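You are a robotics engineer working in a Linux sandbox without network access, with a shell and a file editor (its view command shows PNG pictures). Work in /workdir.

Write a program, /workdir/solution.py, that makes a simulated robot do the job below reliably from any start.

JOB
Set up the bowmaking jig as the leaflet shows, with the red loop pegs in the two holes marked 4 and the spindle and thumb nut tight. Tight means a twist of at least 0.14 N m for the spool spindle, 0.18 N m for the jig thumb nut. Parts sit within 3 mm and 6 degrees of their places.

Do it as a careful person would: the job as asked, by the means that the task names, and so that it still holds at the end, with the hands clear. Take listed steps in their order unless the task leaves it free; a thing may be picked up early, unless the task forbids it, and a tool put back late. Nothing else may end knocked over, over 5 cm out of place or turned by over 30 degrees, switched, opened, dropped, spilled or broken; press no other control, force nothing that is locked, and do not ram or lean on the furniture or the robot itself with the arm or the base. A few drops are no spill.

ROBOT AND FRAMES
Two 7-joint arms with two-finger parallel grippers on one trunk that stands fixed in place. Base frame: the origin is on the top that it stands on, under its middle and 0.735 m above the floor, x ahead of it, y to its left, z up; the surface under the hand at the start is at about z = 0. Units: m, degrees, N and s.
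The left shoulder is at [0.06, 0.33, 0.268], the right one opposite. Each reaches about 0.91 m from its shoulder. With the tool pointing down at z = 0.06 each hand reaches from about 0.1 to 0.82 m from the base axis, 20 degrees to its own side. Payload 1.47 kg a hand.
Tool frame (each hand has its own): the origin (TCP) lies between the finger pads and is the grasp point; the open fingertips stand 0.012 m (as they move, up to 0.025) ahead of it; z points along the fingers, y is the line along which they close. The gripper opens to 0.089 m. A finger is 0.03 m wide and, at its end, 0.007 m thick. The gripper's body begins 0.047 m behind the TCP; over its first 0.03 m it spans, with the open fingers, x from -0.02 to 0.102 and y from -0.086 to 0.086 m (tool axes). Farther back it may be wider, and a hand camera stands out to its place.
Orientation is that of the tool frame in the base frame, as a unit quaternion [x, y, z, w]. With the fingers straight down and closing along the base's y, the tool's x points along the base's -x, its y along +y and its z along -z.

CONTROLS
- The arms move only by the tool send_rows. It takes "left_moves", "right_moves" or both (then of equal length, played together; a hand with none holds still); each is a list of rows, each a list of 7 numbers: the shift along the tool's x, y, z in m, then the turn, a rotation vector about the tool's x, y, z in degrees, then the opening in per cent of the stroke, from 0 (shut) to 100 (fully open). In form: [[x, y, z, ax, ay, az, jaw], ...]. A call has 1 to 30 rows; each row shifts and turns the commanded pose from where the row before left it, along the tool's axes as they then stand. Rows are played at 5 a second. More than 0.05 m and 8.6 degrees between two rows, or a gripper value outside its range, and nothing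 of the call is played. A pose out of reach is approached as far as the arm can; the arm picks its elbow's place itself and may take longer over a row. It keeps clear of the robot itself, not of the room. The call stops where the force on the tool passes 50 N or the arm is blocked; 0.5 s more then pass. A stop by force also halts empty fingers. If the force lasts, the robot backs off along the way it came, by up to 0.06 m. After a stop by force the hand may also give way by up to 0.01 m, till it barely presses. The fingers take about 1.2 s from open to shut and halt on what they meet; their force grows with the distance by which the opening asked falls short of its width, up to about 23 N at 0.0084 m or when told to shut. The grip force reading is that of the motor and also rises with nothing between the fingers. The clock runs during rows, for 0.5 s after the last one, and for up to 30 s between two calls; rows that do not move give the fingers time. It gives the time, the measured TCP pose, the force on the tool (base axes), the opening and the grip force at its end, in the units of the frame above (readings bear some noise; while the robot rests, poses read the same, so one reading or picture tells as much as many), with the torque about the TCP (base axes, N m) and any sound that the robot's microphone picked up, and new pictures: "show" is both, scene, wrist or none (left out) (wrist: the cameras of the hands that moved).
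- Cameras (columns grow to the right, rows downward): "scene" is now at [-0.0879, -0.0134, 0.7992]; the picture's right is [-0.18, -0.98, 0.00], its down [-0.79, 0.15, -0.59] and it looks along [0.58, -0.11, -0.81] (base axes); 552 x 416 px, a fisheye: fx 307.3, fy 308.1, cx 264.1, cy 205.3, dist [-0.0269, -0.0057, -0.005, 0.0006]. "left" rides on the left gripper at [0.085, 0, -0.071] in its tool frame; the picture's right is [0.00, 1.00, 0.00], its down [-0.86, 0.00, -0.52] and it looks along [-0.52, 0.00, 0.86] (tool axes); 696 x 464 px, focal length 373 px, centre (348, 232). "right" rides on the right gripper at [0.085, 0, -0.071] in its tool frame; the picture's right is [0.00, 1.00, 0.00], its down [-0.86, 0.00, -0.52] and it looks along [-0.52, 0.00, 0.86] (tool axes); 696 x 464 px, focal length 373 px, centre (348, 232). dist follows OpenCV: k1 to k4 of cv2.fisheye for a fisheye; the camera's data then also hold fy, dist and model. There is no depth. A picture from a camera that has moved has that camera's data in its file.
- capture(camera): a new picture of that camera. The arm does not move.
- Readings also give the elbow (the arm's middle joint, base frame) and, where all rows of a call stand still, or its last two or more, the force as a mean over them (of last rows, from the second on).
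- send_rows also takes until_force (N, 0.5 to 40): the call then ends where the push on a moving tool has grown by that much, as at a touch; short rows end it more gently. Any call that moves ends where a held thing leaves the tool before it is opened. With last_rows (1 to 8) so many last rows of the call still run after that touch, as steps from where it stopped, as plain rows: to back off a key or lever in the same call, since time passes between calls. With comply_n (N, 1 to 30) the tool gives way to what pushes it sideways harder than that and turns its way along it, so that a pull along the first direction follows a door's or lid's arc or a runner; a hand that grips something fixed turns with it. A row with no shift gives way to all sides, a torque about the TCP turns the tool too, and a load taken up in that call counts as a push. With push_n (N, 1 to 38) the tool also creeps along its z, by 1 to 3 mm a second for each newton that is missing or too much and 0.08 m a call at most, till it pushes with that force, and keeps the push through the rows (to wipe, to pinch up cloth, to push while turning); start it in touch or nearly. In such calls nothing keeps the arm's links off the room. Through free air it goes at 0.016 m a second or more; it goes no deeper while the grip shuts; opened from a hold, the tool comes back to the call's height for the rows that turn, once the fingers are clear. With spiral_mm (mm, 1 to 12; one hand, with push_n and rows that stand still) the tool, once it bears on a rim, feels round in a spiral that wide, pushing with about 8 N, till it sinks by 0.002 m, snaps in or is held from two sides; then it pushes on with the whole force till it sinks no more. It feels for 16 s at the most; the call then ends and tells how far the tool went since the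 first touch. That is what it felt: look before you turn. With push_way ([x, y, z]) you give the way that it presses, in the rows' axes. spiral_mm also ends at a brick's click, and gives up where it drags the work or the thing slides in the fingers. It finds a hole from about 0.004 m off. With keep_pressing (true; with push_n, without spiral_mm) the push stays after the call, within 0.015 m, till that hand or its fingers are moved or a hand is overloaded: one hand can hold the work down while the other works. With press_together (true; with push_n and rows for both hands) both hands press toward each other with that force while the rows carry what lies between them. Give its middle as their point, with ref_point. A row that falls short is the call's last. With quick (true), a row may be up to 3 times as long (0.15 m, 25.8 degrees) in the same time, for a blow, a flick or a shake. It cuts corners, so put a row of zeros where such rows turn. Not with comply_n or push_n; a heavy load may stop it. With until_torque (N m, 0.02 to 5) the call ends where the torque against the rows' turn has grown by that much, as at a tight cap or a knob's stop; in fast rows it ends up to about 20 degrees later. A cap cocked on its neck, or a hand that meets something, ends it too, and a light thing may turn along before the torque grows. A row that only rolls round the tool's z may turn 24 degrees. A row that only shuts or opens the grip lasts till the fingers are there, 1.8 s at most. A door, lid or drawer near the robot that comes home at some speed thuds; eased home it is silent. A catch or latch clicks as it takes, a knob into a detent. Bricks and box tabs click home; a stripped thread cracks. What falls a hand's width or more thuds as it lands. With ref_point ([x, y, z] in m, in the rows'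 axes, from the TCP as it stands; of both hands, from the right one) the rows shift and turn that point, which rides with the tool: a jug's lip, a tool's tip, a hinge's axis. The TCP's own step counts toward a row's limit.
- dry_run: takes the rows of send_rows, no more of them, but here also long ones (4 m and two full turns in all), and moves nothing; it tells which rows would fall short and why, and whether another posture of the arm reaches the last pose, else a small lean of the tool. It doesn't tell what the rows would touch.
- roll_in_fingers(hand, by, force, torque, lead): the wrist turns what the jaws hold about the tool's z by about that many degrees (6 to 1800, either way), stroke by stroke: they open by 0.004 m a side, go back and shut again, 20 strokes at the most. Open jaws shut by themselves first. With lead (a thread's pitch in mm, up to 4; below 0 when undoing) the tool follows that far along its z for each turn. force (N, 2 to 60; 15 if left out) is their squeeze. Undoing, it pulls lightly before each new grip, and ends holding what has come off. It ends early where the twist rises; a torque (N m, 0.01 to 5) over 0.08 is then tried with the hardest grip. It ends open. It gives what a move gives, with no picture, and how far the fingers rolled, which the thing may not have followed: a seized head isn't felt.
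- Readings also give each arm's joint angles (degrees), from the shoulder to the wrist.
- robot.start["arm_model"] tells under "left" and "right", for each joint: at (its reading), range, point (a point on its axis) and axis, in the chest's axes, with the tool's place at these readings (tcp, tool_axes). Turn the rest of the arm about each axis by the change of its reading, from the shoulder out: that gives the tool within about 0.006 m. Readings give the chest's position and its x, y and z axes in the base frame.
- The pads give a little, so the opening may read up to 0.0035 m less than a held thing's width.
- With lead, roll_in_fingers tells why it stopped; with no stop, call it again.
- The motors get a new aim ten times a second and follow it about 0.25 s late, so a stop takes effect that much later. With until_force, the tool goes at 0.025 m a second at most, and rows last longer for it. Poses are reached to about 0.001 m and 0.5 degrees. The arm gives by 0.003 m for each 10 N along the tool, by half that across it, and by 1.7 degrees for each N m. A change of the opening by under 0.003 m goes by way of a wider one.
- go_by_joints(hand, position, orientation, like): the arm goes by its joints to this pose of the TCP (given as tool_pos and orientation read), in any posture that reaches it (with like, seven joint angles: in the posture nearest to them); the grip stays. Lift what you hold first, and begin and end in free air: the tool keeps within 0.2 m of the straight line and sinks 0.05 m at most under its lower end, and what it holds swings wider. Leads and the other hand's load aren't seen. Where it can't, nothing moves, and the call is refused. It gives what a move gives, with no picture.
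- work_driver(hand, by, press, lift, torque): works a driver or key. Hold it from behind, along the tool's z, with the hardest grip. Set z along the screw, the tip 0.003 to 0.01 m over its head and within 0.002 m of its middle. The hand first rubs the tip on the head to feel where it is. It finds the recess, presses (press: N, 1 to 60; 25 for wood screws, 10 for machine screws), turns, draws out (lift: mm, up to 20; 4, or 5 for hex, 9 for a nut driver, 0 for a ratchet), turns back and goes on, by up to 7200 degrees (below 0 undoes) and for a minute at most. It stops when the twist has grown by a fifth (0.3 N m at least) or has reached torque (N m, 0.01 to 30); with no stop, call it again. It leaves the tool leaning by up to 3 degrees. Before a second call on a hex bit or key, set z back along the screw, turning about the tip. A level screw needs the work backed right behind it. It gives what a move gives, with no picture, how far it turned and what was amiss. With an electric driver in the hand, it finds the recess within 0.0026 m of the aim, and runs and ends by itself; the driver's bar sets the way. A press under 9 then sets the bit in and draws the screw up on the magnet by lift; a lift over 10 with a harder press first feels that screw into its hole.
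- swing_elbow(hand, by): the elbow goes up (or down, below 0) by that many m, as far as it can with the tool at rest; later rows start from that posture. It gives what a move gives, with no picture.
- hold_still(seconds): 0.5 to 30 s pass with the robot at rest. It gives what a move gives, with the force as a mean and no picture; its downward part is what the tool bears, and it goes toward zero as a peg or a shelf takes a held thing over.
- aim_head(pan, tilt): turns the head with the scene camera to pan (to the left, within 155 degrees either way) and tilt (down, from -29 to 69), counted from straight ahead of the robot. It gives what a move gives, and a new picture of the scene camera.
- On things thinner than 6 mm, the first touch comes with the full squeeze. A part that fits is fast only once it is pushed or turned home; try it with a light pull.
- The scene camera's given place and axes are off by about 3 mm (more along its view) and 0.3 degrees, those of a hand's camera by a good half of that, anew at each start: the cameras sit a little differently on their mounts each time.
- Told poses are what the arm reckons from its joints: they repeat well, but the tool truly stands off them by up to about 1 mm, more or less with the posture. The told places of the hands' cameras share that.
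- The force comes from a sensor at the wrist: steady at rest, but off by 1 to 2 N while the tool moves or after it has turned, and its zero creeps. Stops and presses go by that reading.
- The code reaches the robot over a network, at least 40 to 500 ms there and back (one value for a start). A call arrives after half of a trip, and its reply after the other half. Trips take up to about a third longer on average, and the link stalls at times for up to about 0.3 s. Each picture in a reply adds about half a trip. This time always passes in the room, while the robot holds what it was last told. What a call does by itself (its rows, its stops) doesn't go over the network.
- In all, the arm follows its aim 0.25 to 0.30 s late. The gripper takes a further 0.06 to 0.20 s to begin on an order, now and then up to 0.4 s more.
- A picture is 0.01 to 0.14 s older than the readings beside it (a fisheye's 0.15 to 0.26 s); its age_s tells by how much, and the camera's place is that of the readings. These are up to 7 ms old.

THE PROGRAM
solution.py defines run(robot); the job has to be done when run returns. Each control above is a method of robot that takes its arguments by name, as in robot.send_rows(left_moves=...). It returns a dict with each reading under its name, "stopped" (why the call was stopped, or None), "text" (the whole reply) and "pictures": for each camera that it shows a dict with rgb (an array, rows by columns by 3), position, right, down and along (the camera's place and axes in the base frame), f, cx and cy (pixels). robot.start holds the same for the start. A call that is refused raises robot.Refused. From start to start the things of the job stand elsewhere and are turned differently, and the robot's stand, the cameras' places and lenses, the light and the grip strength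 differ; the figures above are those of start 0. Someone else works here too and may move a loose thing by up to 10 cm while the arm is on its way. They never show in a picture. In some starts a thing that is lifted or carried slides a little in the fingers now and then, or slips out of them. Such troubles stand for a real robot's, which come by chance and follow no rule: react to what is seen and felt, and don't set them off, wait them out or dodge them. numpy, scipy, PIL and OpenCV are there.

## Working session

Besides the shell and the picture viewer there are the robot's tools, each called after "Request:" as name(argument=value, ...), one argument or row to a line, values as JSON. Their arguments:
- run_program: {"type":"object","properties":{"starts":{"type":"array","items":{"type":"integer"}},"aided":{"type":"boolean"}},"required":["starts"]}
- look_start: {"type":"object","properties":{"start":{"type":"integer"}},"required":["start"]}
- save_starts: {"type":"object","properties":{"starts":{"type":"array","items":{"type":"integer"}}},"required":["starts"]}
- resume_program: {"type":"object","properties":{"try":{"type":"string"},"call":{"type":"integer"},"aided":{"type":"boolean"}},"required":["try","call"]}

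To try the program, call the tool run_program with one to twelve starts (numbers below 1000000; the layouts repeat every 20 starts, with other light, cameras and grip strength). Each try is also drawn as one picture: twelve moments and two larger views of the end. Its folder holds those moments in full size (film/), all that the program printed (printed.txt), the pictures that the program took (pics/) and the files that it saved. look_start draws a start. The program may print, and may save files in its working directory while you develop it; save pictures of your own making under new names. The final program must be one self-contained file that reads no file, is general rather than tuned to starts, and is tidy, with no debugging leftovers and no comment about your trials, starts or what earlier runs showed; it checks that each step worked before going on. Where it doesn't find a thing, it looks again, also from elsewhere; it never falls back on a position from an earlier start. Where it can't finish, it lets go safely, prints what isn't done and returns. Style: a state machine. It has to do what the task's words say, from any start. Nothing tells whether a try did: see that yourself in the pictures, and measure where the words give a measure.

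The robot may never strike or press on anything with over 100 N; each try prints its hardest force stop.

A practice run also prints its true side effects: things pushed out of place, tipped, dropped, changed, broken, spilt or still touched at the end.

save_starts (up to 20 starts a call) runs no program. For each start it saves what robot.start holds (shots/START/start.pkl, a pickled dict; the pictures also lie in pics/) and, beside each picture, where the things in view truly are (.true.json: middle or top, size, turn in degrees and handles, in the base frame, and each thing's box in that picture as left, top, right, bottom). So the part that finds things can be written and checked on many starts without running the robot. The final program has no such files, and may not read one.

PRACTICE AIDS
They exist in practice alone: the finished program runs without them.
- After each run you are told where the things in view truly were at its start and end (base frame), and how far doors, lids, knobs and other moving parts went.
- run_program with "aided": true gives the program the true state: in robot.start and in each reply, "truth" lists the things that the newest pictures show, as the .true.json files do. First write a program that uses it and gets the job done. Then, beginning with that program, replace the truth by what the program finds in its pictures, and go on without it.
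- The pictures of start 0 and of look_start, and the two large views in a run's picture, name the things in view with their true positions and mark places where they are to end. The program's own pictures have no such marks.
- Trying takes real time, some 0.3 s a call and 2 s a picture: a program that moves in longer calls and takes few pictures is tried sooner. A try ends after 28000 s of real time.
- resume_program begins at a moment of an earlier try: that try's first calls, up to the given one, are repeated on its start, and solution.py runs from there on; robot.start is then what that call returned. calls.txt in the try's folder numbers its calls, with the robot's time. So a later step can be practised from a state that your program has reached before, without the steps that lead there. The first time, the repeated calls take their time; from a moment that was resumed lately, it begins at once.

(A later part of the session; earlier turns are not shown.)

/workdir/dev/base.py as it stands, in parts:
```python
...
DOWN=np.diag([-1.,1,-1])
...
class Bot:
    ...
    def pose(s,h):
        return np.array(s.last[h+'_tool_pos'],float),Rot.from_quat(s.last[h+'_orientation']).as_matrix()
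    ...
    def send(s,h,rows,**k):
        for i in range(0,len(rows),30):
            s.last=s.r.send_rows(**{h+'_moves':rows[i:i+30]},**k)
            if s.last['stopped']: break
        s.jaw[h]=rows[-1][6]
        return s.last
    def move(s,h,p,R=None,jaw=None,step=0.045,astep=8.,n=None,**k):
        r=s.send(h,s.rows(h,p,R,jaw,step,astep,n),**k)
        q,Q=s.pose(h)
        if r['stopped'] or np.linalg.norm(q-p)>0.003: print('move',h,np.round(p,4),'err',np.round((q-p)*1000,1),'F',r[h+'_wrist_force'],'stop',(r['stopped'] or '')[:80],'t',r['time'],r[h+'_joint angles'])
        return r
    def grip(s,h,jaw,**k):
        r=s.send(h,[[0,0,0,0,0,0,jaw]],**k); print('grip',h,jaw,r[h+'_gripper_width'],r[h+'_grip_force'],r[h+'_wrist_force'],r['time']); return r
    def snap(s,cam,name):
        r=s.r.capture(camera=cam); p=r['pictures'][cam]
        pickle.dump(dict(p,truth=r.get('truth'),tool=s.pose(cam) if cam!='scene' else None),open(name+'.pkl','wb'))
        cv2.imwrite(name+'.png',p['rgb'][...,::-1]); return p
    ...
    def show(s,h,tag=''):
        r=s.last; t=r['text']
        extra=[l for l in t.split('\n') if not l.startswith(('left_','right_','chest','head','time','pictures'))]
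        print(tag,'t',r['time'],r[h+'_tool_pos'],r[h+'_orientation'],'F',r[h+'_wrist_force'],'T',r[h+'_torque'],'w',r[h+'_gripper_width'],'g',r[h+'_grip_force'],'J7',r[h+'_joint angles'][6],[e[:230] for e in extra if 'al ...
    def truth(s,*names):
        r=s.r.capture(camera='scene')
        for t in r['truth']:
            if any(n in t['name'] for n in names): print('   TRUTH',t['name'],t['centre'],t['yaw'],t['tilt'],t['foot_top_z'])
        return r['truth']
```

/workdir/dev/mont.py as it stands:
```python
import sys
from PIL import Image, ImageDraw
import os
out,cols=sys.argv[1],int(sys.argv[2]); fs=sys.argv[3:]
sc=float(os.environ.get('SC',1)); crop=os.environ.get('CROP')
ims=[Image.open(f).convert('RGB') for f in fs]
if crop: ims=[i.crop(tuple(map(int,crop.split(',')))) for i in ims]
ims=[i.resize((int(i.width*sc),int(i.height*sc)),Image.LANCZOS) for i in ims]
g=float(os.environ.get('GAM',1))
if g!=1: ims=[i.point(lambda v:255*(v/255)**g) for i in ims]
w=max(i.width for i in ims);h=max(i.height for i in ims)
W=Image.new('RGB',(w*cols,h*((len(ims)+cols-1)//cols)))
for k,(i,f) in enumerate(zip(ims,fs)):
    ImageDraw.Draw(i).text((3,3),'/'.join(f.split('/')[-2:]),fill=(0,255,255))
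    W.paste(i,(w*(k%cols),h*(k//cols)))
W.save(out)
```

```bash
cd /workdir/runs; d=$(ls -d 0*|tail -1); cd $d; pwd; cut -c1-700 printed.txt | grep -v dict_keys; grep -m1 dict_keys printed.txt; python3 ../../dev/mont.py /tmp/m.png 3 sp_over.png sp_on.png sp_roll[015].png sp_done.png
```

```text
/workdir/runs/006_start0
grip right 0 0.012 22.4 [-0.3, 0.2, 0.1] 180.8
gripped t 180.8 [0.5158, -0.3307, 0.0555] [0.0, 1.0, -0.001, 0.003] F [-0.3, 0.2, 0.1] T [-0.04, -0.05, 0.01] w 0.012 g 22.4 J7 -145.4 []
   TRUTH spool spindle [0.431, -0.155, 0.089] 6.0 0 [0.052, 0.127]
move right [ 0.4305 -0.155   0.075 ] err [ 0.  -0.1 13.5] F [-0.3, -0.7, 0.7] stop stopped in row 7 (right hand): the force on the tool changed by as much as was a t 187.1 [120.7, -25.0, -95.4, 138.3, -36.5, 45.3, -127.9]
touch t 187.1 [0.4305, -0.1551, 0.0885] [-0.002, 1.0, -0.001, 0.001] F [-0.3, -0.7, 0.7] T [0.05, 0.02, -0.01] w 0.012 g 22.7 J7 -127.9 ["stopped in row 7 (right hand): the force on the tool changed by as much as was asked; the commanded pose now lies on the row's line, as far along as the tool got"]
   TRUTH spool spindle [0.431, -0.155, 0.08] 7.0 0 [0.042, 0.117]
push t 188.9 [0.4305, -0.1551, 0.0885] [-0.002, 1.0, -0.001, 0.001] F [-1.4, -1.7, 3.5] T [0.07, 0.03, -0.01] w 0.012 g 23.2 J7 -127.9 []
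   TRUTH spool spindle [0.431, -0.155, 0.08] 7.0 0 [0.042, 0.117]
roll t 229.7 [0.4293, -0.1544, 0.0869] [1.0, 0.0, 0.0, 0.003] F [0.4, -0.4, 0.1] T [0.04, 0.09, 0.02] w 0.0187 g 0.0 J7 49.8 ['fingers rolled: 720.0', 'strokes: 5']
   TRUTH spool spindle [0.43, -0.155, 0.078] 8.0 0 [0.04, 0.115]
   TRUTH bowmaking jig [0.43, -0.01, 0.027] -90.0 0 [0.009, 0.045]
roll t 279.4 [0.43, -0.1541, 0.0845] [1.0, -0.004, -0.006, 0.002] F [0.7, -0.4, -0.3] T [0.05, 0.13, 0.01] w 0.0187 g 0.0 J7 50.8 ['fingers rolled: 720.0', 'strokes: 6']
   TRUTH spool spindle [0.43, -0.155, 0.076] 9.0 0 [0.038, 0.113]
   TRUTH bowmaking jig [0.43, -0.01, 0.027] -90.0 0 [0.009, 0.045]
roll t 336.8 [0.429, -0.1555, 0.0815] [0.983, 0.185, -0.015, 0.001] F [0.0, -0.4, -0.1] T [0.06, 0.02, 0.02] w 0.0187 g 0.0 J7 35.3 ['fingers rolled: 680.0', 'strokes: 7', 'stopped: it turns too hard, or the strokes slip, at about 0.14 N m']
   TRUTH spool spindle [0.43, -0.155, 0.074] 23.0 0 [0.036, 0.111]
   TRUTH bowmaking jig [0.43, -0.01, 0.027] -90.0 0 [0.009, 0.045]
roll t 364.6 [0.4297, -0.155, 0.0804] [0.993, 0.121, -0.014, 0.003] F [0.6, -0.5, -0.1] T [0.07, 0.13, 0.02] w 0.0187 g 0.1 J7 40.5 ['fingers rolled: 169.0', 'strokes: 4', 'stopped: it turns too hard, or the strokes slip, at about 0.19 N m']
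   TRUTH spool spindle [0.43, -0.155, 0.074] 21.0 0 [0.036, 0.111]
   TRUTH bowmaking jig [0.43, -0.01, 0.027] -90.0 0 [0.009, 0.045]
roll t 393.4 [0.4305, -0.1549, 0.0795] [0.975, 0.222, -0.013, 0.004] F [-0.1, -0.4, 0.0] T [0.06, 0.01, 0.01] w 0.0187 g 0.1 J7 31.8 ['fingers rolled: 143.0', 'strokes: 4', 'stopped: it turns too hard, or the strokes slip, at about 0.16 N m']
   TRUTH spool spindle [0.43, -0.155, 0.074] 21.0 0 [0.036, 0.111]
   TRUTH bowmaking jig [0.43, -0.01, 0.027] -90.0 0 [0.009, 0.045]
roll t 462.0 [0.4277, -0.1588, 0.0805] [0.975, 0.223, -0.006, 0.002] F [0.4, -0.6, 0.4] T [0.08, 0.08, 0.01] w 0.0387 g 0.0 J7 31.6 ['fingers rolled: 720.0', 'strokes: 6']
   TRUTH spool spindle [0.431, -0.155, 0.074] 21.0 0 [0.036, 0.111]
   TRUTH bowmaking jig [0.431, -0.01, 0.027] -90.0 0 [0.009, 0.045]
grip right 50 0.0447 0.1 [0.4, -0.4, 0.3] 463.5
   TRUTH spool spindle [0.431, -0.155, 0.074] 21.0 0 [0.036, 0.111]
dict_keys(['stopped', 'text', 'time', 'left_tool_pos', 'left_orientation', 'left_wrist_force', 'left_mean force', 'left_torque', 'left_gripper_width', 'left_grip_force', 'left_joint angles', 'left_elbow', 'right_tool_pos', 'right_orientation', 'right_wrist_force', 'right_mean force', 'right_torque', 'right_gripper_width', 'right_grip_force', 'right_joint angles', 'right_elbow', 'chest position', 'chest axes', 'head pan, tilt', 'fingers rolled', 'strokes', 'truth', 'pictures'])
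```

View /tmp/m.png

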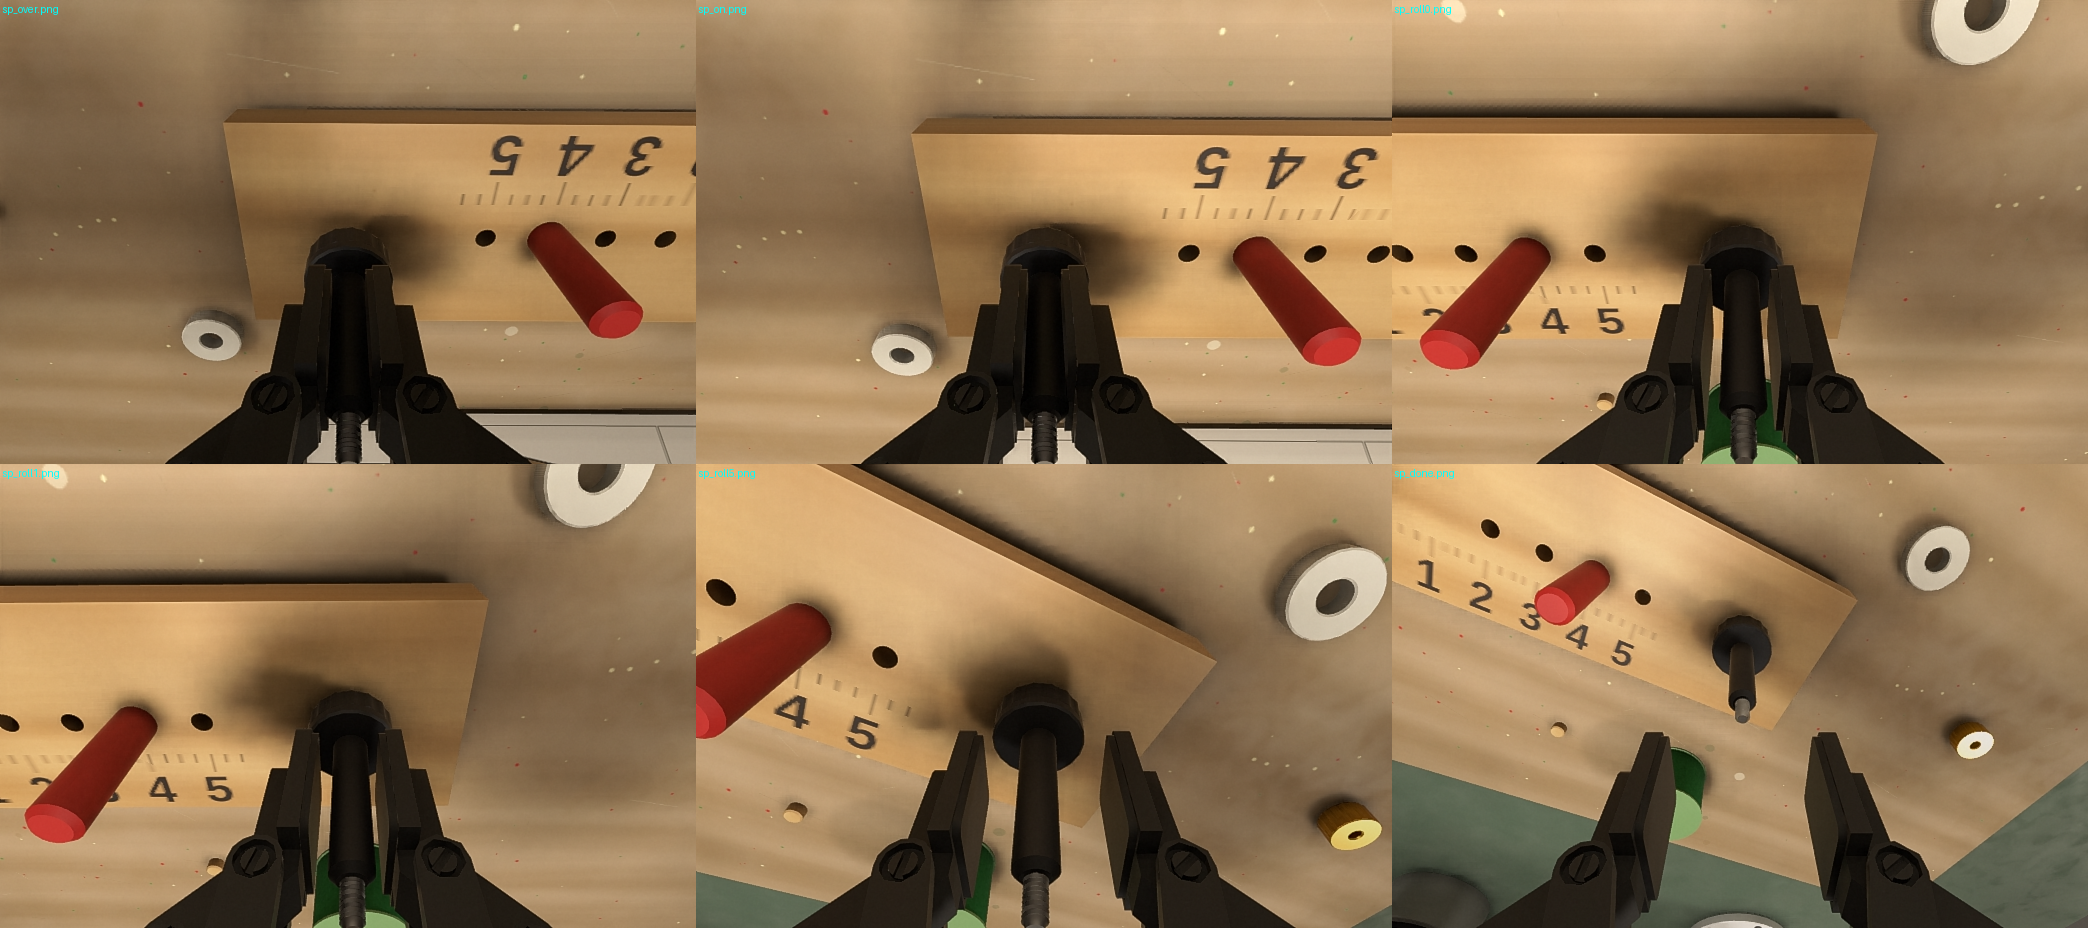

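```bash
cd /workdir; cat runs/006_start0/calls.txt | tail -40 | tr '\n' ';'; cat > dev/e5.py <<'E'
def run(robot):
    b=Bot(robot)
    h='right'
    S=(0.4305,-0.155)
    b.grip(h,50)
    p,R=b.pose(h)
    b.move(h,[*S,0.09],R)
    b.send(h,[[0,0,0,0,0,-20,50]]*8)
    b.move(h,[*S,0.075],DOWN)
    b.move(h,[*S,0.055],DOWN,step=0.002,until_force=3); b.show(h,'down')
    p,R=b.pose(h)
    b.move(h,[*S,p[2]+0.003],DOWN)
    b.grip(h,0); b.show(h,'gripped'); b.snap(h,'foot')
    for i in range(3):
        b.send(h,[[0,0,0,0,0,1.5,0]]*30,until_torque=0.2 if i==0 else 0.03); b.show(h,'twist')
        b.last=robot.hold_still(seconds=0.6); b.show(h,'still')
        b.truth('spindle','making')
        if b.last[h+'_torque'][2]>0.2: break
    b.grip(h,50)
    b.move(h,[*S,0.16],DOWN)
    # spool
    for name,src,zg,zc,zt,jaw in (('spool',(0.293,-0.16),0.05,0.165,0.07,85),('washer',(0.514,-0.234),0.036,0.15,0.10,60),('nut',(0.426,-0.345),0.036,0.15,0.11,50)):
        b.move(h,[*src,0.16],DOWN,jaw=jaw)
        b.move(h,[*src,zg],DOWN,step=0.02)
        b.move(h,[*src,zg],DOWN)
        b.grip(h,0); b.show(h,'gripped '+name)
        b.move(h,[*src,zc],DOWN,step=0.02)
        b.move(h,[*S,zc],DOWN)
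        b.move(h,[*S,zc-0.005],DOWN)
        b.snap(h,name+'_over'); b.truth(name)
        b.move(h,[*S,zt],DOWN,step=0.004,until_force=4); b.show(h,'touch'); b.truth(name)
        b.snap(h,name+'_on')
        if name!='nut':
            b.grip(h,jaw); b.move(h,[*S,0.16],DOWN); b.truth(name)
    for i in range(3):
        b.last=robot.roll_in_fingers(hand=h,by=1800,lead=1.0,torque=0.24,force=15); b.show(h,'roll'); b.truth('nut','spindle','making')
        b.snap(h,f'nut_roll{i}')
        if 'stopped' in b.last['text']: break
    b.jaw[h]=50
    b.grip(h,50)
    b.move(h,[*S,0.2]); b.truth('nut','washer','spool'); b.snap(h,'nut_done')
E
cat dev/base.py dev/e5.py > solution.py; grep roll runs/006_start0/calls.txt
```

```text
115 172.5 s send_rows;116 172.7 s capture;117 172.9 s capture;118 175.0 s send_rows;119 176.9 s send_rows;120 178.3 s send_rows;121 179.2 s send_rows;122 180.8 s send_rows;123 182.1 s send_rows;124 183.8 s send_rows;125 184.7 s send_rows;126 184.8 s capture;127 185.0 s capture;128 187.1 s send_rows;129 187.2 s capture;130 188.9 s send_rows;131 189.0 s capture;132 189.2 s capture;133 229.7 s roll_in_fingers;134 229.9 s capture;135 230.1 s capture;136 279.4 s roll_in_fingers;137 279.5 s capture;138 279.7 s capture;139 336.8 s roll_in_fingers;140 336.9 s capture;141 337.1 s capture;142 364.6 s roll_in_fingers;143 364.8 s capture;144 365.0 s capture;145 393.4 s roll_in_fingers;146 393.5 s capture;147 393.7 s capture;148 462.0 s roll_in_fingers;149 462.1 s capture;150 462.3 s capture;151 463.5 s send_rows;152 464.5 s send_rows;153 464.6 s capture;154 464.9 s capture;133 229.7 s roll_in_fingers
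136 279.4 s roll_in_fingers
139 336.8 s roll_in_fingers
142 364.6 s roll_in_fingers
145 393.4 s roll_in_fingers
148 462.0 s roll_in_fingers
```

Request:
resume_program(
  try="runs/006_start0",
  call=141,
  aided=true,
)

```text
start 0: the program ran to its end; ended at 564 s after 74 calls; force stops 0; side effects: none; picture: runs/007_start0/film.png
truly, at the start (base frame, m): tall dowel middle [0.481, 0.31, 0.072], turned -90.0 degrees; tall dowel middle [0.481, 0.25, 0.072], turned -90.0 degrees; loop peg middle [0.311, 0.18, 0.047], turned -90.0 degrees; loop peg middle [0.311, 0.12, 0.047], turned -90.0 degrees; wide ribbon spool middle [0.293, -0.16, 0.03], turned -1.0 degrees; tension washer middle [0.514, -0.234, 0.014], turned -163.0 degrees; spool spindle middle [0.516, -0.331, 0.047], turned 6.0 degrees; jig thumb nut middle [0.426, -0.345, 0.015], turned 78.0 degrees; bowmaking jig middle [0.43, -0.01, 0.027], turned -90.0 degrees; jig project board middle [0.498, -0.01, 0.015], turned -90.0 degrees; leaflet middle [0.684, -0.01, 0.142], turned -90.0 degrees
truly, at the end (base frame, m): tall dowel middle [0.421, 0.03, 0.078], turned -78.0 degrees; tall dowel middle [0.439, 0.03, 0.078], turned -79.0 degrees; loop peg middle [0.43, 0.131, 0.053], turned -85.0 degrees; loop peg middle [0.43, -0.071, 0.053], turned -81.0 degrees; wide ribbon spool middle [0.43, -0.155, 0.071], turned -11.0 degrees; tension washer middle [0.43, -0.155, 0.097], turned -173.0 degrees; spool spindle middle [0.43, -0.155, 0.074], turned 7.0 degrees; jig thumb nut middle [0.43, -0.155, 0.107], turned 53.0 degrees; bowmaking jig middle [0.43, -0.01, 0.027], turned -90.0 degrees; jig project board middle [0.498, -0.01, 0.015], turned -90.0 degrees; leaflet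 middle [0.684, -0.01, 0.142], turned -90.0 degrees
, as far along as the tool got"]
   TRUTH tension washer [0.43, -0.155, 0.097] -163.0 0 [0.092, 0.101]
grip right 60 0.0533 0.0 [-0.4, 0.0, -0.3] 394.4
   TRUTH tension washer [0.43, -0.155, 0.097] -163.0 0 [0.092, 0.101]
grip right 0 0.0252 22.8 [-0.4, 0.9, -0.1] 401.4
gripped nut t 401.4 [0.4263, -0.3457, 0.0358] [0.003, 1.0, 0.001, -0.001] F [-0.4, 0.9, -0.1] T [-0.06, -0.03, 0.0] w 0.0252 g 22.8 J7 -129.8 []
   TRUTH jig thumb nut [0.43, -0.155, 0.125] 78.0 0 [0.119, 0.131]
move right [ 0.4305 -0.155   0.11  ] err [-0.1  0.1 22.9] F [0.6, 0.0, -0.7] stop stopped in row 5 (right hand): the force on the tool changed by as much as was a t 407.9 [118.2, -58.8, -80.5, 132.5, -60.6, 75.8, -110.1]
touch t 407.9 [0.4304, -0.1549, 0.1329] [0.003, 1.0, -0.001, 0.0] F [0.6, 0.0, -0.7] T [0.04, -0.07, 0.0] w 0.0247 g 22.9 J7 -110.1 ["stopped in row 5 (right hand): the force on the tool changed by as much as was asked; the commanded pose now lies on the row's line, as far along as the tool got"]
   TRUTH jig thumb nut [0.43, -0.155, 0.113] 73.0 0 [0.107, 0.119]
roll t 473.5 [0.4298, -0.1552, 0.13] [-0.497, 0.868, -0.003, 0.001] F [0.2, -0.1, -0.1] T [0.0, 0.05, 0.0] w 0.038 g 0.0 J7 146.2 ['fingers rolled: 1200.0', 'strokes: 7']
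   TRUTH jig thumb nut [0.43, -0.155, 0.11] -48.0 0 [0.104, 0.116]
   TRUTH bowmaking jig [0.43, -0.01, 0.027] -90.0 0 [0.009, 0.045]
roll t 534.9 [0.4302, -0.1547, 0.1272] [-0.422, 0.907, -0.002, -0.005] F [0.1, 0.2, 0.0] T [-0.04, 0.03, 0.0] w 0.038 g 0.1 J7 155.1 ['fingers rolled: 910.0', 'strokes: 6']
   TRUTH spool spindle [0.43, -0.155, 0.074] 17.0 0 [0.036, 0.111]
   TRUTH jig thumb nut [0.43, -0.155, 0.107] 122.0 0 [0.101, 0.113]
   TRUTH bowmaking jig [0.43, -0.01, 0.027] -90.0 0 [0.009, 0.045]
roll t 560.6 [0.4297, -0.155, 0.127] [0.988, 0.152, 0.0, 0.001] F [0.2, 0.1, -0.1] T [-0.03, 0.06, 0.01] w 0.038 g 0.0 J7 7.4 ['fingers rolled: 68.0', 'strokes: 2', 'stopped: the twist at the wrist rose to the torque asked for']
   TRUTH spool spindle [0.43, -0.155, 0.074] 7.0 0 [0.036, 0.111]
   TRUTH jig thumb nut [0.43, -0.155, 0.107] 53.0 0 [0.101, 0.113]
   TRUTH bowmaking jig [0.43, -0.01, 0.027] -90.0 0 [0.009, 0.045]
grip right 50 0.0439 0.0 [0.3, 0.2, -0.6] 562.1
   TRUTH wide ribbon spool [0.43, -0.155, 0.071] -11.0 0 [0.05, 0.092]
   TRUTH tension washer [0.43, -0.155, 0.097] -173.0 0 [0.092, 0.101]
   TRUTH spool spindle [0.43, -0.155, 0.074] 7.0 0 [0.036, 0.111]
   TRUTH jig thumb nut [0.43, -0.155, 0.107] 53.0 0 [0.101, 0.113]
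```

```bash
cd /workdir/runs; d=$(ls -d 0*|tail -1); cd $d; pwd; cut -c1-400 printed.txt ; python3 ../../dev/mont.py /tmp/m.png 3 foot.png spool_*.png washer_*.png nut_o*.png nut_roll0.png nut_done.png
```

```text
/workdir/runs/007_start0
grip right 50 0.0447 0.0 [0.4, -0.4, -0.3] 338.7
move right [ 0.4305 -0.155   0.055 ] err [-0.4 -0.3  9.7] F [-0.5, -1.1, 1.2] stop stopped in row 7 (right hand): the force on the tool changed by as much as was a t 344.7 [121.7, -62.6, -91.0, 134.9, -70.3, 70.3, -106.7]
down t 344.7 [0.4301, -0.1553, 0.0647] [0.002, 1.0, 0.001, -0.001] F [-0.5, -1.1, 1.2] T [0.1, -0.01, 0.0] w 0.0447 g 0.1 J7 -106.7 ["stopped in row 7 (right hand): the force on the tool changed by as much as was asked; the commanded pose now lies on the row's line, as far along as the tool got"]
grip right 0 0.032 23.1 [0.2, 0.5, 0.5] 346.8
gripped t 346.8 [0.4307, -0.1547, 0.0672] [-0.001, 1.0, -0.004, 0.003] F [0.2, 0.5, 0.5] T [0.05, 0.02, -0.01] w 0.032 g 23.1 J7 -106.8 []
twist t 352.1 [0.4306, -0.1548, 0.0671] [0.149, 0.989, -0.004, 0.002] F [0.0, 0.0, -0.2] T [0.04, 0.04, -0.07] w 0.0312 g 22.8 J7 -90.4 ['stopped in row 13 (right hand): the torque grew by the amount asked; the commanded pose is now the measured one']
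still t 353.5 [0.4306, -0.1548, 0.0671] [0.149, 0.989, -0.004, 0.002] F [0.2, -0.1, 0.0] T [0.03, 0.05, -0.09] w 0.0312 g 22.7 J7 -90.4 []
   TRUTH spool spindle [0.43, -0.155, 0.074] 17.0 0 [0.036, 0.111]
   TRUTH bowmaking jig [0.43, -0.01, 0.027] -90.0 0 [0.009, 0.045]
twist t 354.7 [0.4306, -0.1548, 0.0671] [0.155, 0.988, -0.004, 0.002] F [0.1, 0.6, -0.2] T [-0.05, 0.04, -0.14] w 0.0312 g 23.0 J7 -89.8 ['stopped in row 2 (right hand): the torque grew by the amount asked; the commanded pose is now the measured one']
still t 355.9 [0.4306, -0.1548, 0.0671] [0.154, 0.988, -0.004, 0.002] F [0.1, 0.3, -0.3] T [-0.02, 0.03, -0.11] w 0.0312 g 22.4 J7 -89.9 []
   TRUTH spool spindle [0.43, -0.155, 0.074] 17.0 0 [0.036, 0.111]
   TRUTH bowmaking jig [0.43, -0.01, 0.027] -90.0 0 [0.009, 0.045]
twist t 357.1 [0.4307, -0.1548, 0.0671] [0.158, 0.987, -0.004, 0.002] F [-0.6, 0.1, 0.1] T [0.01, -0.07, -0.18] w 0.0312 g 23.0 J7 -89.5 ['stopped in row 2 (right hand): the torque grew by the amount asked; the commanded pose is now the measured one']
still t 358.3 [0.4307, -0.1548, 0.0671] [0.157, 0.988, -0.004, 0.002] F [-0.7, 0.1, 0.3] T [-0.01, -0.06, -0.16] w 0.0312 g 23.3 J7 -89.5 []
   TRUTH spool spindle [0.43, -0.155, 0.074] 17.0 0 [0.036, 0.111]
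   TRUTH bowmaking jig [0.43, -0.01, 0.027] -90.0 0 [0.009, 0.045]
grip right 50 0.0445 0.0 [-0.4, 0.1, 0.0] 360.3
grip right 0 0.0559 22.5 [-0.6, 0.0, 0.1] 367.9
gripped spool t 367.9 [0.2931, -0.1595, 0.0496] [0.001, 1.0, 0.0, -0.001] F [-0.6, 0.0, 0.1] T [0.01, -0.07, 0.0] w 0.0559 g 22.5 J7 -93.8 []
   TRUTH wide ribbon spool [0.43, -0.155, 0.14] -1.0 0 [0.119, 0.161]
   TRUTH spool spindle [0.43, -0.155, 0.074] 17.0 0 [0.036, 0.111]
move right [ 0.4305 -0.155   0.07  ] err [-0.5  0.2 20.5] F [-0.8, -0.4, 0.2] stop stopped in row 20 (right hand): the force on the tool changed by as much as was  t 377.0 [120.2, -60.7, -87.0, 134.5, -66.3, 71.8, -108.3]
touch t 377.0 [0.43, -0.1548, 0.0905] [0.001, 1.0, 0.001, 0.0] F [-0.8, -0.4, 0.2] T [0.04, -0.07, 0.0] w 0.0559 g 22.8 J7 -108.3 ["stopped in row 20 (right hand): the force on the tool changed by as much as was asked; the commanded pose now lies on the row's line, as far along as the tool got"]
   TRUTH wide ribbon spool [0.43, -0.155, 0.071] -1.0 0 [0.05, 0.092]
   TRUTH spool spindle [0.43, -0.155, 0.074] 17.0 0 [0.036, 0.111]
grip right 85 0.0751 0.1 [0.1, -0.6, -0.4] 378.8
   TRUTH wide ribbon spool [0.43, -0.155, 0.071] -1.0 0 [0.05, 0.092]
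   TRUTH spool spindle [0.43, -0.155, 0.074] 17.0 0 [0.036, 0.111]
grip right 0 0.0341 22.6 [0.2, -0.2, -0.4] 385.7
gripped washer t 385.7 [0.5141, -0.2343, 0.0358] [0.001, 1.0, 0.003, 0.004] F [0.2, -0.2, -0.4] T [0.02, 0.03, 0.0] w 0.0341 g 22.6 J7 -121.1 []
   TRUTH tension washer [0.431, -0.155, 0.123] -163.0 1 [0.118, 0.128]
move right [ 0.4305 -0.155   0.1   ] err [ 0.1  0.2 19. ] F [-0.7, -0.2, 0.3] stop stopped in row 9 (right hand): the force on the tool changed by as much as was a t 392.5 [118.5, -59.4, -82.6, 133.4, -62.4, 74.0, -109.8]
touch t 392.5 [0.4306, -0.1548, 0.119] [0.001, 1.0, 0.003, 0.001] F [-0.7, -0.2, 0.3] T [0.03, -0.1, 0.0] w 0.0341 g 23.2 J7 -109.8 ["stopped in row 9 (right hand): the force on the tool changed by as much as was asked; the commanded pose now lies on the row's line, as far along as the tool got"]
   TRUTH tension washer [0.43, -0.155, 0.097] -163.0 0 [0.092, 0.101]
grip right 60 0.0533 0.0 [-0.4, 0.0, -0.3] 394.4
   TRUTH tension washer [0.43, -0.155, 0.097] -163.0 0 [0.092, 0.101]
grip right 0 0.0252 22.8 [-0.4, 0.9, -0.1] 401.4
gripped nut t 401.4 [0.4263, -0.3457, 0.0358] [0.003, 1.0, 0.001, -0.001] F [-0.4, 0.9, -0.1] T [-0.06, -0.03, 0.0] w 0.0252 g 22.8 J7 -129.8 []
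   TRUTH jig thumb nut [0.43, -0.155, 0.125] 78.0 0 [0.119, 0.131]
move right [ 0.4305 -0.155   0.11  ] err [-0.1  0.1 22.9] F [0.6, 0.0, -0.7] stop stopped in row 5 (right hand): the force on the tool changed by as much as was a t 407.9 [118.2, -58.8, -80.5, 132.5, -60.6, 75.8, -110.1]
touch t 407.9 [0.4304, -0.1549, 0.1329] [0.003, 1.0, -0.001, 0.0] F [0.6, 0.0, -0.7] T [0.04, -0.07, 0.0] w 0.0247 g 22.9 J7 -110.1 ["stopped in row 5 (right hand): the force on the tool changed by as much as was asked; the commanded pose now lies on the row's line, as far along as the tool got"]
   TRUTH jig thumb nut [0.43, -0.155, 0.113] 73.0 0 [0.107, 0.119]
roll t 473.5 [0.4298, -0.1552, 0.13] [-0.497, 0.868, -0.003, 0.001] F [0.2, -0.1, -0.1] T [0.0, 0.05, 0.0] w 0.038 g 0.0 J7 146.2 ['fingers rolled: 1200.0', 'strokes: 7']
   TRUTH jig thumb nut [0.43, -0.155, 0.11] -48.0 0 [0.104, 0.116]
   TRUTH bowmaking jig [0.43, -0.01, 0.027] -90.0 0 [0.009, 0.045]
roll t 534.9 [0.4302, -0.1547, 0.1272] [-0.422, 0.907, -0.002, -0.005] F [0.1, 0.2, 0.0] T [-0.04, 0.03, 0.0] w 0.038 g 0.1 J7 155.1 ['fingers rolled: 910.0', 'strokes: 6']
   TRUTH spool spindle [0.43, -0.155, 0.074] 17.0 0 [0.036, 0.111]
   TRUTH jig thumb nut [0.43, -0.155, 0.107] 122.0 0 [0.101, 0.113]
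   TRUTH bowmaking jig [0.43, -0.01, 0.027] -90.0 0 [0.009, 0.045]
roll t 560.6 [0.4297, -0.155, 0.127] [0.988, 0.152, 0.0, 0.001] F [0.2, 0.1, -0.1] T [-0.03, 0.06, 0.01] w 0.038 g 0.0 J7 7.4 ['fingers rolled: 68.0', 'strokes: 2', 'stopped: the twist at the wrist rose to the torque asked for']
   TRUTH spool spindle [0.43, -0.155, 0.074] 7.0 0 [0.036, 0.111]
   TRUTH jig thumb nut [0.43, -0.155, 0.107] 53.0 0 [0.101, 0.113]
   TRUTH bowmaking jig [0.43, -0.01, 0.027] -90.0 0 [0.009, 0.045]
grip right 50 0.0439 0.0 [0.3, 0.2, -0.6] 562.1
   TRUTH wide ribbon spool [0.43, -0.155, 0.071] -11.0 0 [0.05, 0.092]
   TRUTH tension washer [0.43, -0.155, 0.097] -173.0 0 [0.092, 0.101]
   TRUTH spool spindle [0.43, -0.155, 0.074] 7.0 0 [0.036, 0.111]
   TRUTH jig thumb nut [0.43, -0.155, 0.107] 53.0 0 [0.101, 0.113]
```

View /tmp/m.png

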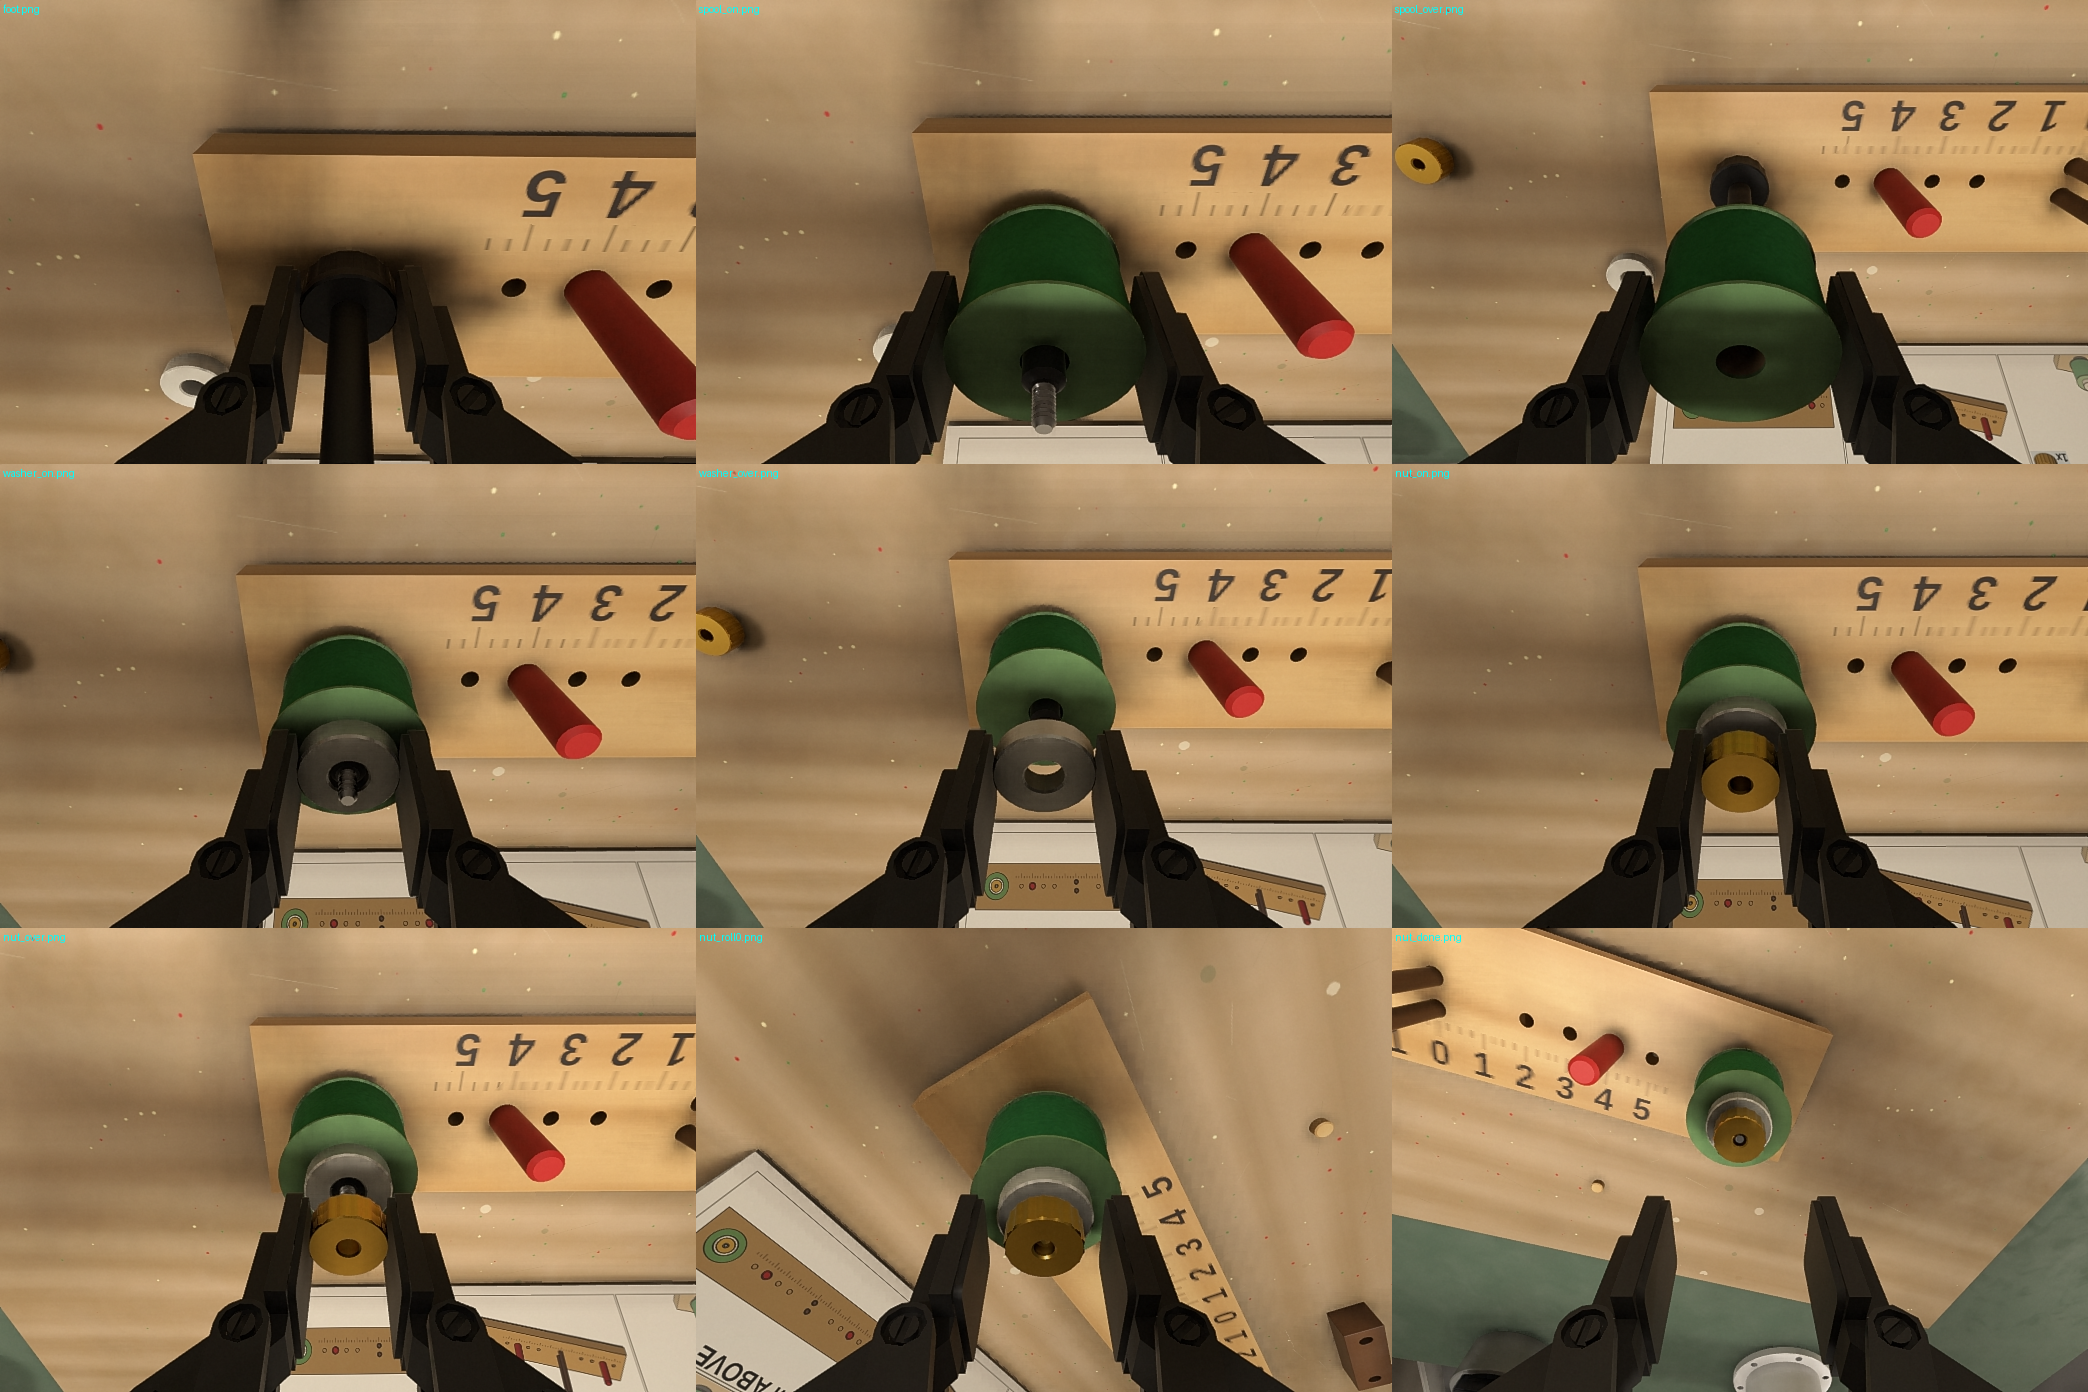

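```bash
cd /workdir; tail -3 runs/007_start0/calls.txt; cat > dev/e6.py <<'E'
import time
def run(robot):
    b=Bot(robot)
    h='right'
    S=(0.4305,-0.155)
    p,R=b.pose(h)
    b.move(h,[*S,0.14],R,jaw=50)
    b.move(h,[*S,0.1275],R)
    b.move(h,[*S,0.1275],R)
    for tq in (0.24,0.3,0.4,0.6):
        b.last=robot.roll_in_fingers(hand=h,by=90,lead=1.0,torque=tq,force=23); b.show(h,f'roll {tq}'); b.truth('nut','spindle','making')
    b.jaw[h]=50; b.grip(h,50)
    p,R=b.pose(h)
    b.move(h,[*S,0.25],R)
    for tgt in ([0.173,-0.292,0.035],[0.088,-0.182,0.03],[0.255,0.361,0.035]):
        t=time.time()
        rows=b.rows(h,[tgt[0],tgt[1],0.25],R,n=1)+b.rows(h,tgt,R,n=1,frm=(np.array([tgt[0],tgt[1],0.25]),R))
        r=robot.dry_run(right_moves=rows); print(time.time()-t,{k:v for k,v in r.items() if not k.startswith(('left_','right_','chest','truth','text'))},'\nTEXT',r['text'][:900])
    r=robot.dry_run(right_moves=[[0,0,-0.05,0,0,0,50]]); print(r)
    h='left'
    rng=np.random.default_rng(0)
    for mode in ('same','half','desc'):
        for k in range(5):
            T=np.array([0.30,0.05,0.16])+rng.uniform(-0.03,0.03,3)
            out=[]
            b.move(h,T+[0.03,0.1,0.06],DOWN)
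            for i in range(6):
                tg=T+([0,0,0.004*(5-i)] if mode=='desc' else 0)
                p,R=b.pose(h)
                aim=tg if (i==0 or mode!='half') else p+0.5*(tg-p)
                rows=b.rows(h,aim,DOWN if i==0 else R)
                b.send(h,rows+[[0,0,0,0,0,0,rows[-1][6]]])
                out.append(np.round((b.pose(h)[0]-tg)*1000,1).tolist())
            print(mode,out)
E
cat dev/base.py dev/e6.py > solution.py
```

```text
213 563.2 s send_rows
214 563.3 s capture
215 563.5 s capture
```

Request:
resume_program(
  try="runs/007_start0",
  call=215,
  aided=true,
)

```text
start 0: the program ran to its end; ended at 760 s after 122 calls; force stops 0; side effects: none; picture: runs/008_start0/film.png
truly, at the start (base frame, m): tall dowel middle [0.481, 0.31, 0.072], turned -90.0 degrees; tall dowel middle [0.481, 0.25, 0.072], turned -90.0 degrees; loop peg middle [0.311, 0.18, 0.047], turned -90.0 degrees; loop peg middle [0.311, 0.12, 0.047], turned -90.0 degrees; wide ribbon spool middle [0.293, -0.16, 0.03], turned -1.0 degrees; tension washer middle [0.514, -0.234, 0.014], turned -163.0 degrees; spool spindle middle [0.516, -0.331, 0.047], turned 6.0 degrees; jig thumb nut middle [0.426, -0.345, 0.015], turned 78.0 degrees; bowmaking jig middle [0.43, -0.01, 0.027], turned -90.0 degrees; jig project board middle [0.498, -0.01, 0.015], turned -90.0 degrees; leaflet middle [0.684, -0.01, 0.142], turned -90.0 degrees
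truly, at the end (base frame, m): tall dowel middle [0.421, 0.03, 0.078], turned -78.0 degrees; tall dowel middle [0.439, 0.03, 0.078], turned -79.0 degrees; loop peg middle [0.43, 0.131, 0.053], turned -85.0 degrees; loop peg middle [0.43, -0.071, 0.053], turned -81.0 degrees; wide ribbon spool middle [0.43, -0.155, 0.071], turned -12.0 degrees; tension washer middle [0.43, -0.155, 0.097], turned -173.0 degrees; spool spindle middle [0.43, -0.155, 0.074], turned 6.0 degrees; jig thumb nut middle [0.43, -0.155, 0.107], turned 33.0 degrees; bowmaking jig middle [0.43, -0.01, 0.027], turned -90.0 degrees; jig project board middle [0.498, -0.01, 0.015], turned -90.0 degrees; leaflet middle [0.684, -0.01, 0.142], turned -90.0 degrees
]}, {'name': 'spool spindle', 'centre': [0.43, -0.155, 0.074], 'size': [0.032, 0.032, 0.075], 'yaw': 6.0, 'tilt': 0, 'foot_top_z': [0.036, 0.111]}, {'name': 'jig thumb nut', 'centre': [0.43, -0.155, 0.107], 'size': [0.026, 0.025, 0.012], 'yaw': 33.0, 'tilt': 0, 'foot_top_z': [0.101, 0.113]}, {'name': 'bowmaking jig', 'centre': [0.43, -0.01, 0.027], 'size': [0.38, 0.096, 0.036], 'yaw': -90.0, 'tilt': 0, 'foot_top_z': [0.009, 0.045]}, {'name': 'jig project board', 'centre': [0.498, -0.01, 0.015], 'size': [0.88, 0.575, 0.03], 'yaw': -90.0, 'tilt': 0, 'foot_top_z': [0.0, 0.03]}, {'name': 'leaflet', 'centre': [0.684, -0.01, 0.142], 'size': [0.42, 0.193, 0.265], 'yaw': -90.0, 'tilt': 0, 'foot_top_z': [0.009, 0.274]}], 'pictures': {}}
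same [[0.9, 0.2, -0.3], [-0.7, -0.5, -0.2], [-0.2, 0.5, 1.0], [0.5, -0.7, -0.3], [-0.3, 0.8, -0.4], [0.5, -0.4, 0.5]]
same [[-0.3, 0.4, 0.1], [0.5, -0.2, 0.0], [0.4, -0.1, -0.1], [-0.5, -0.1, 0.0], [-0.5, -0.2, 0.0], [0.4, -0.4, -0.2]]
same [[-0.6, 0.5, -0.2], [0.3, -0.8, -0.4], [-0.7, 0.4, 1.1], [0.4, 0.1, -0.3], [0.4, 0.1, -0.3], [-0.7, -0.6, -0.3]]
same [[-0.5, -0.4, 0.2], [0.3, -0.4, 0.0], [0.5, 0.7, -0.1], [0.2, -0.5, 0.0], [-0.8, -0.1, -0.3], [0.5, 0.7, -0.2]]
same [[0.8, -0.1, -0.7], [-0.2, 0.1, 0.5], [-0.1, 0.2, -1.0], [-0.1, 0.5, 0.5], [-0.3, -0.6, 0.2], [0.1, 0.4, 0.1]]
half [[0.2, 0.2, -0.1], [0.3, 0.3, -0.1], [0.3, 0.3, -0.1], [0.1, -0.9, -0.3], [0.2, -0.1, -0.3], [0.2, -0.1, -0.3]]
half [[0.0, 0.0, -1.0], [-0.1, 0.1, 0.1], [-0.1, 0.1, 0.0], [-0.2, -1.1, 0.1], [-0.1, 0.4, 0.0], [-0.1, 0.3, 0.0]]
half [[0.0, -0.6, 0.2], [0.1, -0.4, 0.2], [0.1, -0.4, 0.2], [-0.7, -0.0, -0.1], [-0.7, -0.0, -0.1], [0.5, 0.6, -0.0]]
half [[0.9, -0.6, -0.1], [-0.0, -0.2, -0.1], [-0.0, -0.2, -0.1], [-0.0, -0.1, -0.1], [0.1, 1.0, 1.0], [-0.0, -0.2, -0.3]]
half [[0.3, -1.0, -0.0], [0.2, -0.9, -0.2], [-0.7, 0.3, -0.3], [0.3, 0.2, -0.3], [0.1, -0.0, 0.7], [-0.9, 0.4, -0.4]]
desc [[-0.3, -0.3, -0.9], [-0.4, -0.1, 0.8], [0.2, -0.1, -0.2], [0.4, 0.1, -0.0], [-0.4, -0.3, -0.2], [0.2, 0.3, 0.3]]
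desc [[0.0, 0.2, -0.8], [0.8, -0.2, -0.1], [-0.4, -0.1, 0.1], [-0.3, -0.4, -0.1], [0.0, 0.8, 0.3], [0.0, -0.5, 0.5]]
desc [[0.0, 0.1, -1.6], [0.5, 0.3, -0.1], [-0.7, 0.1, 0.4], [-0.4, -0.5, 0.1], [1.0, 0.2, -0.1], [-0.7, -0.4, -0.3]]
desc [[0.3, -0.6, -0.7], [-0.2, 0.6, -0.0], [0.1, 0.2, 0.3], [0.2, -0.3, -0.2], [0.2, 0.1, -0.2], [-0.7, -0.2, 0.4]]
desc [[-0.1, -0.1, -1.4], [0.0, -0.3, 1.0], [0.1, 0.2, -0.1], [0.0, 0.0, -0.6], [0.2, 0.0, 0.1], [-0.8, 0.0, 0.2]]
```

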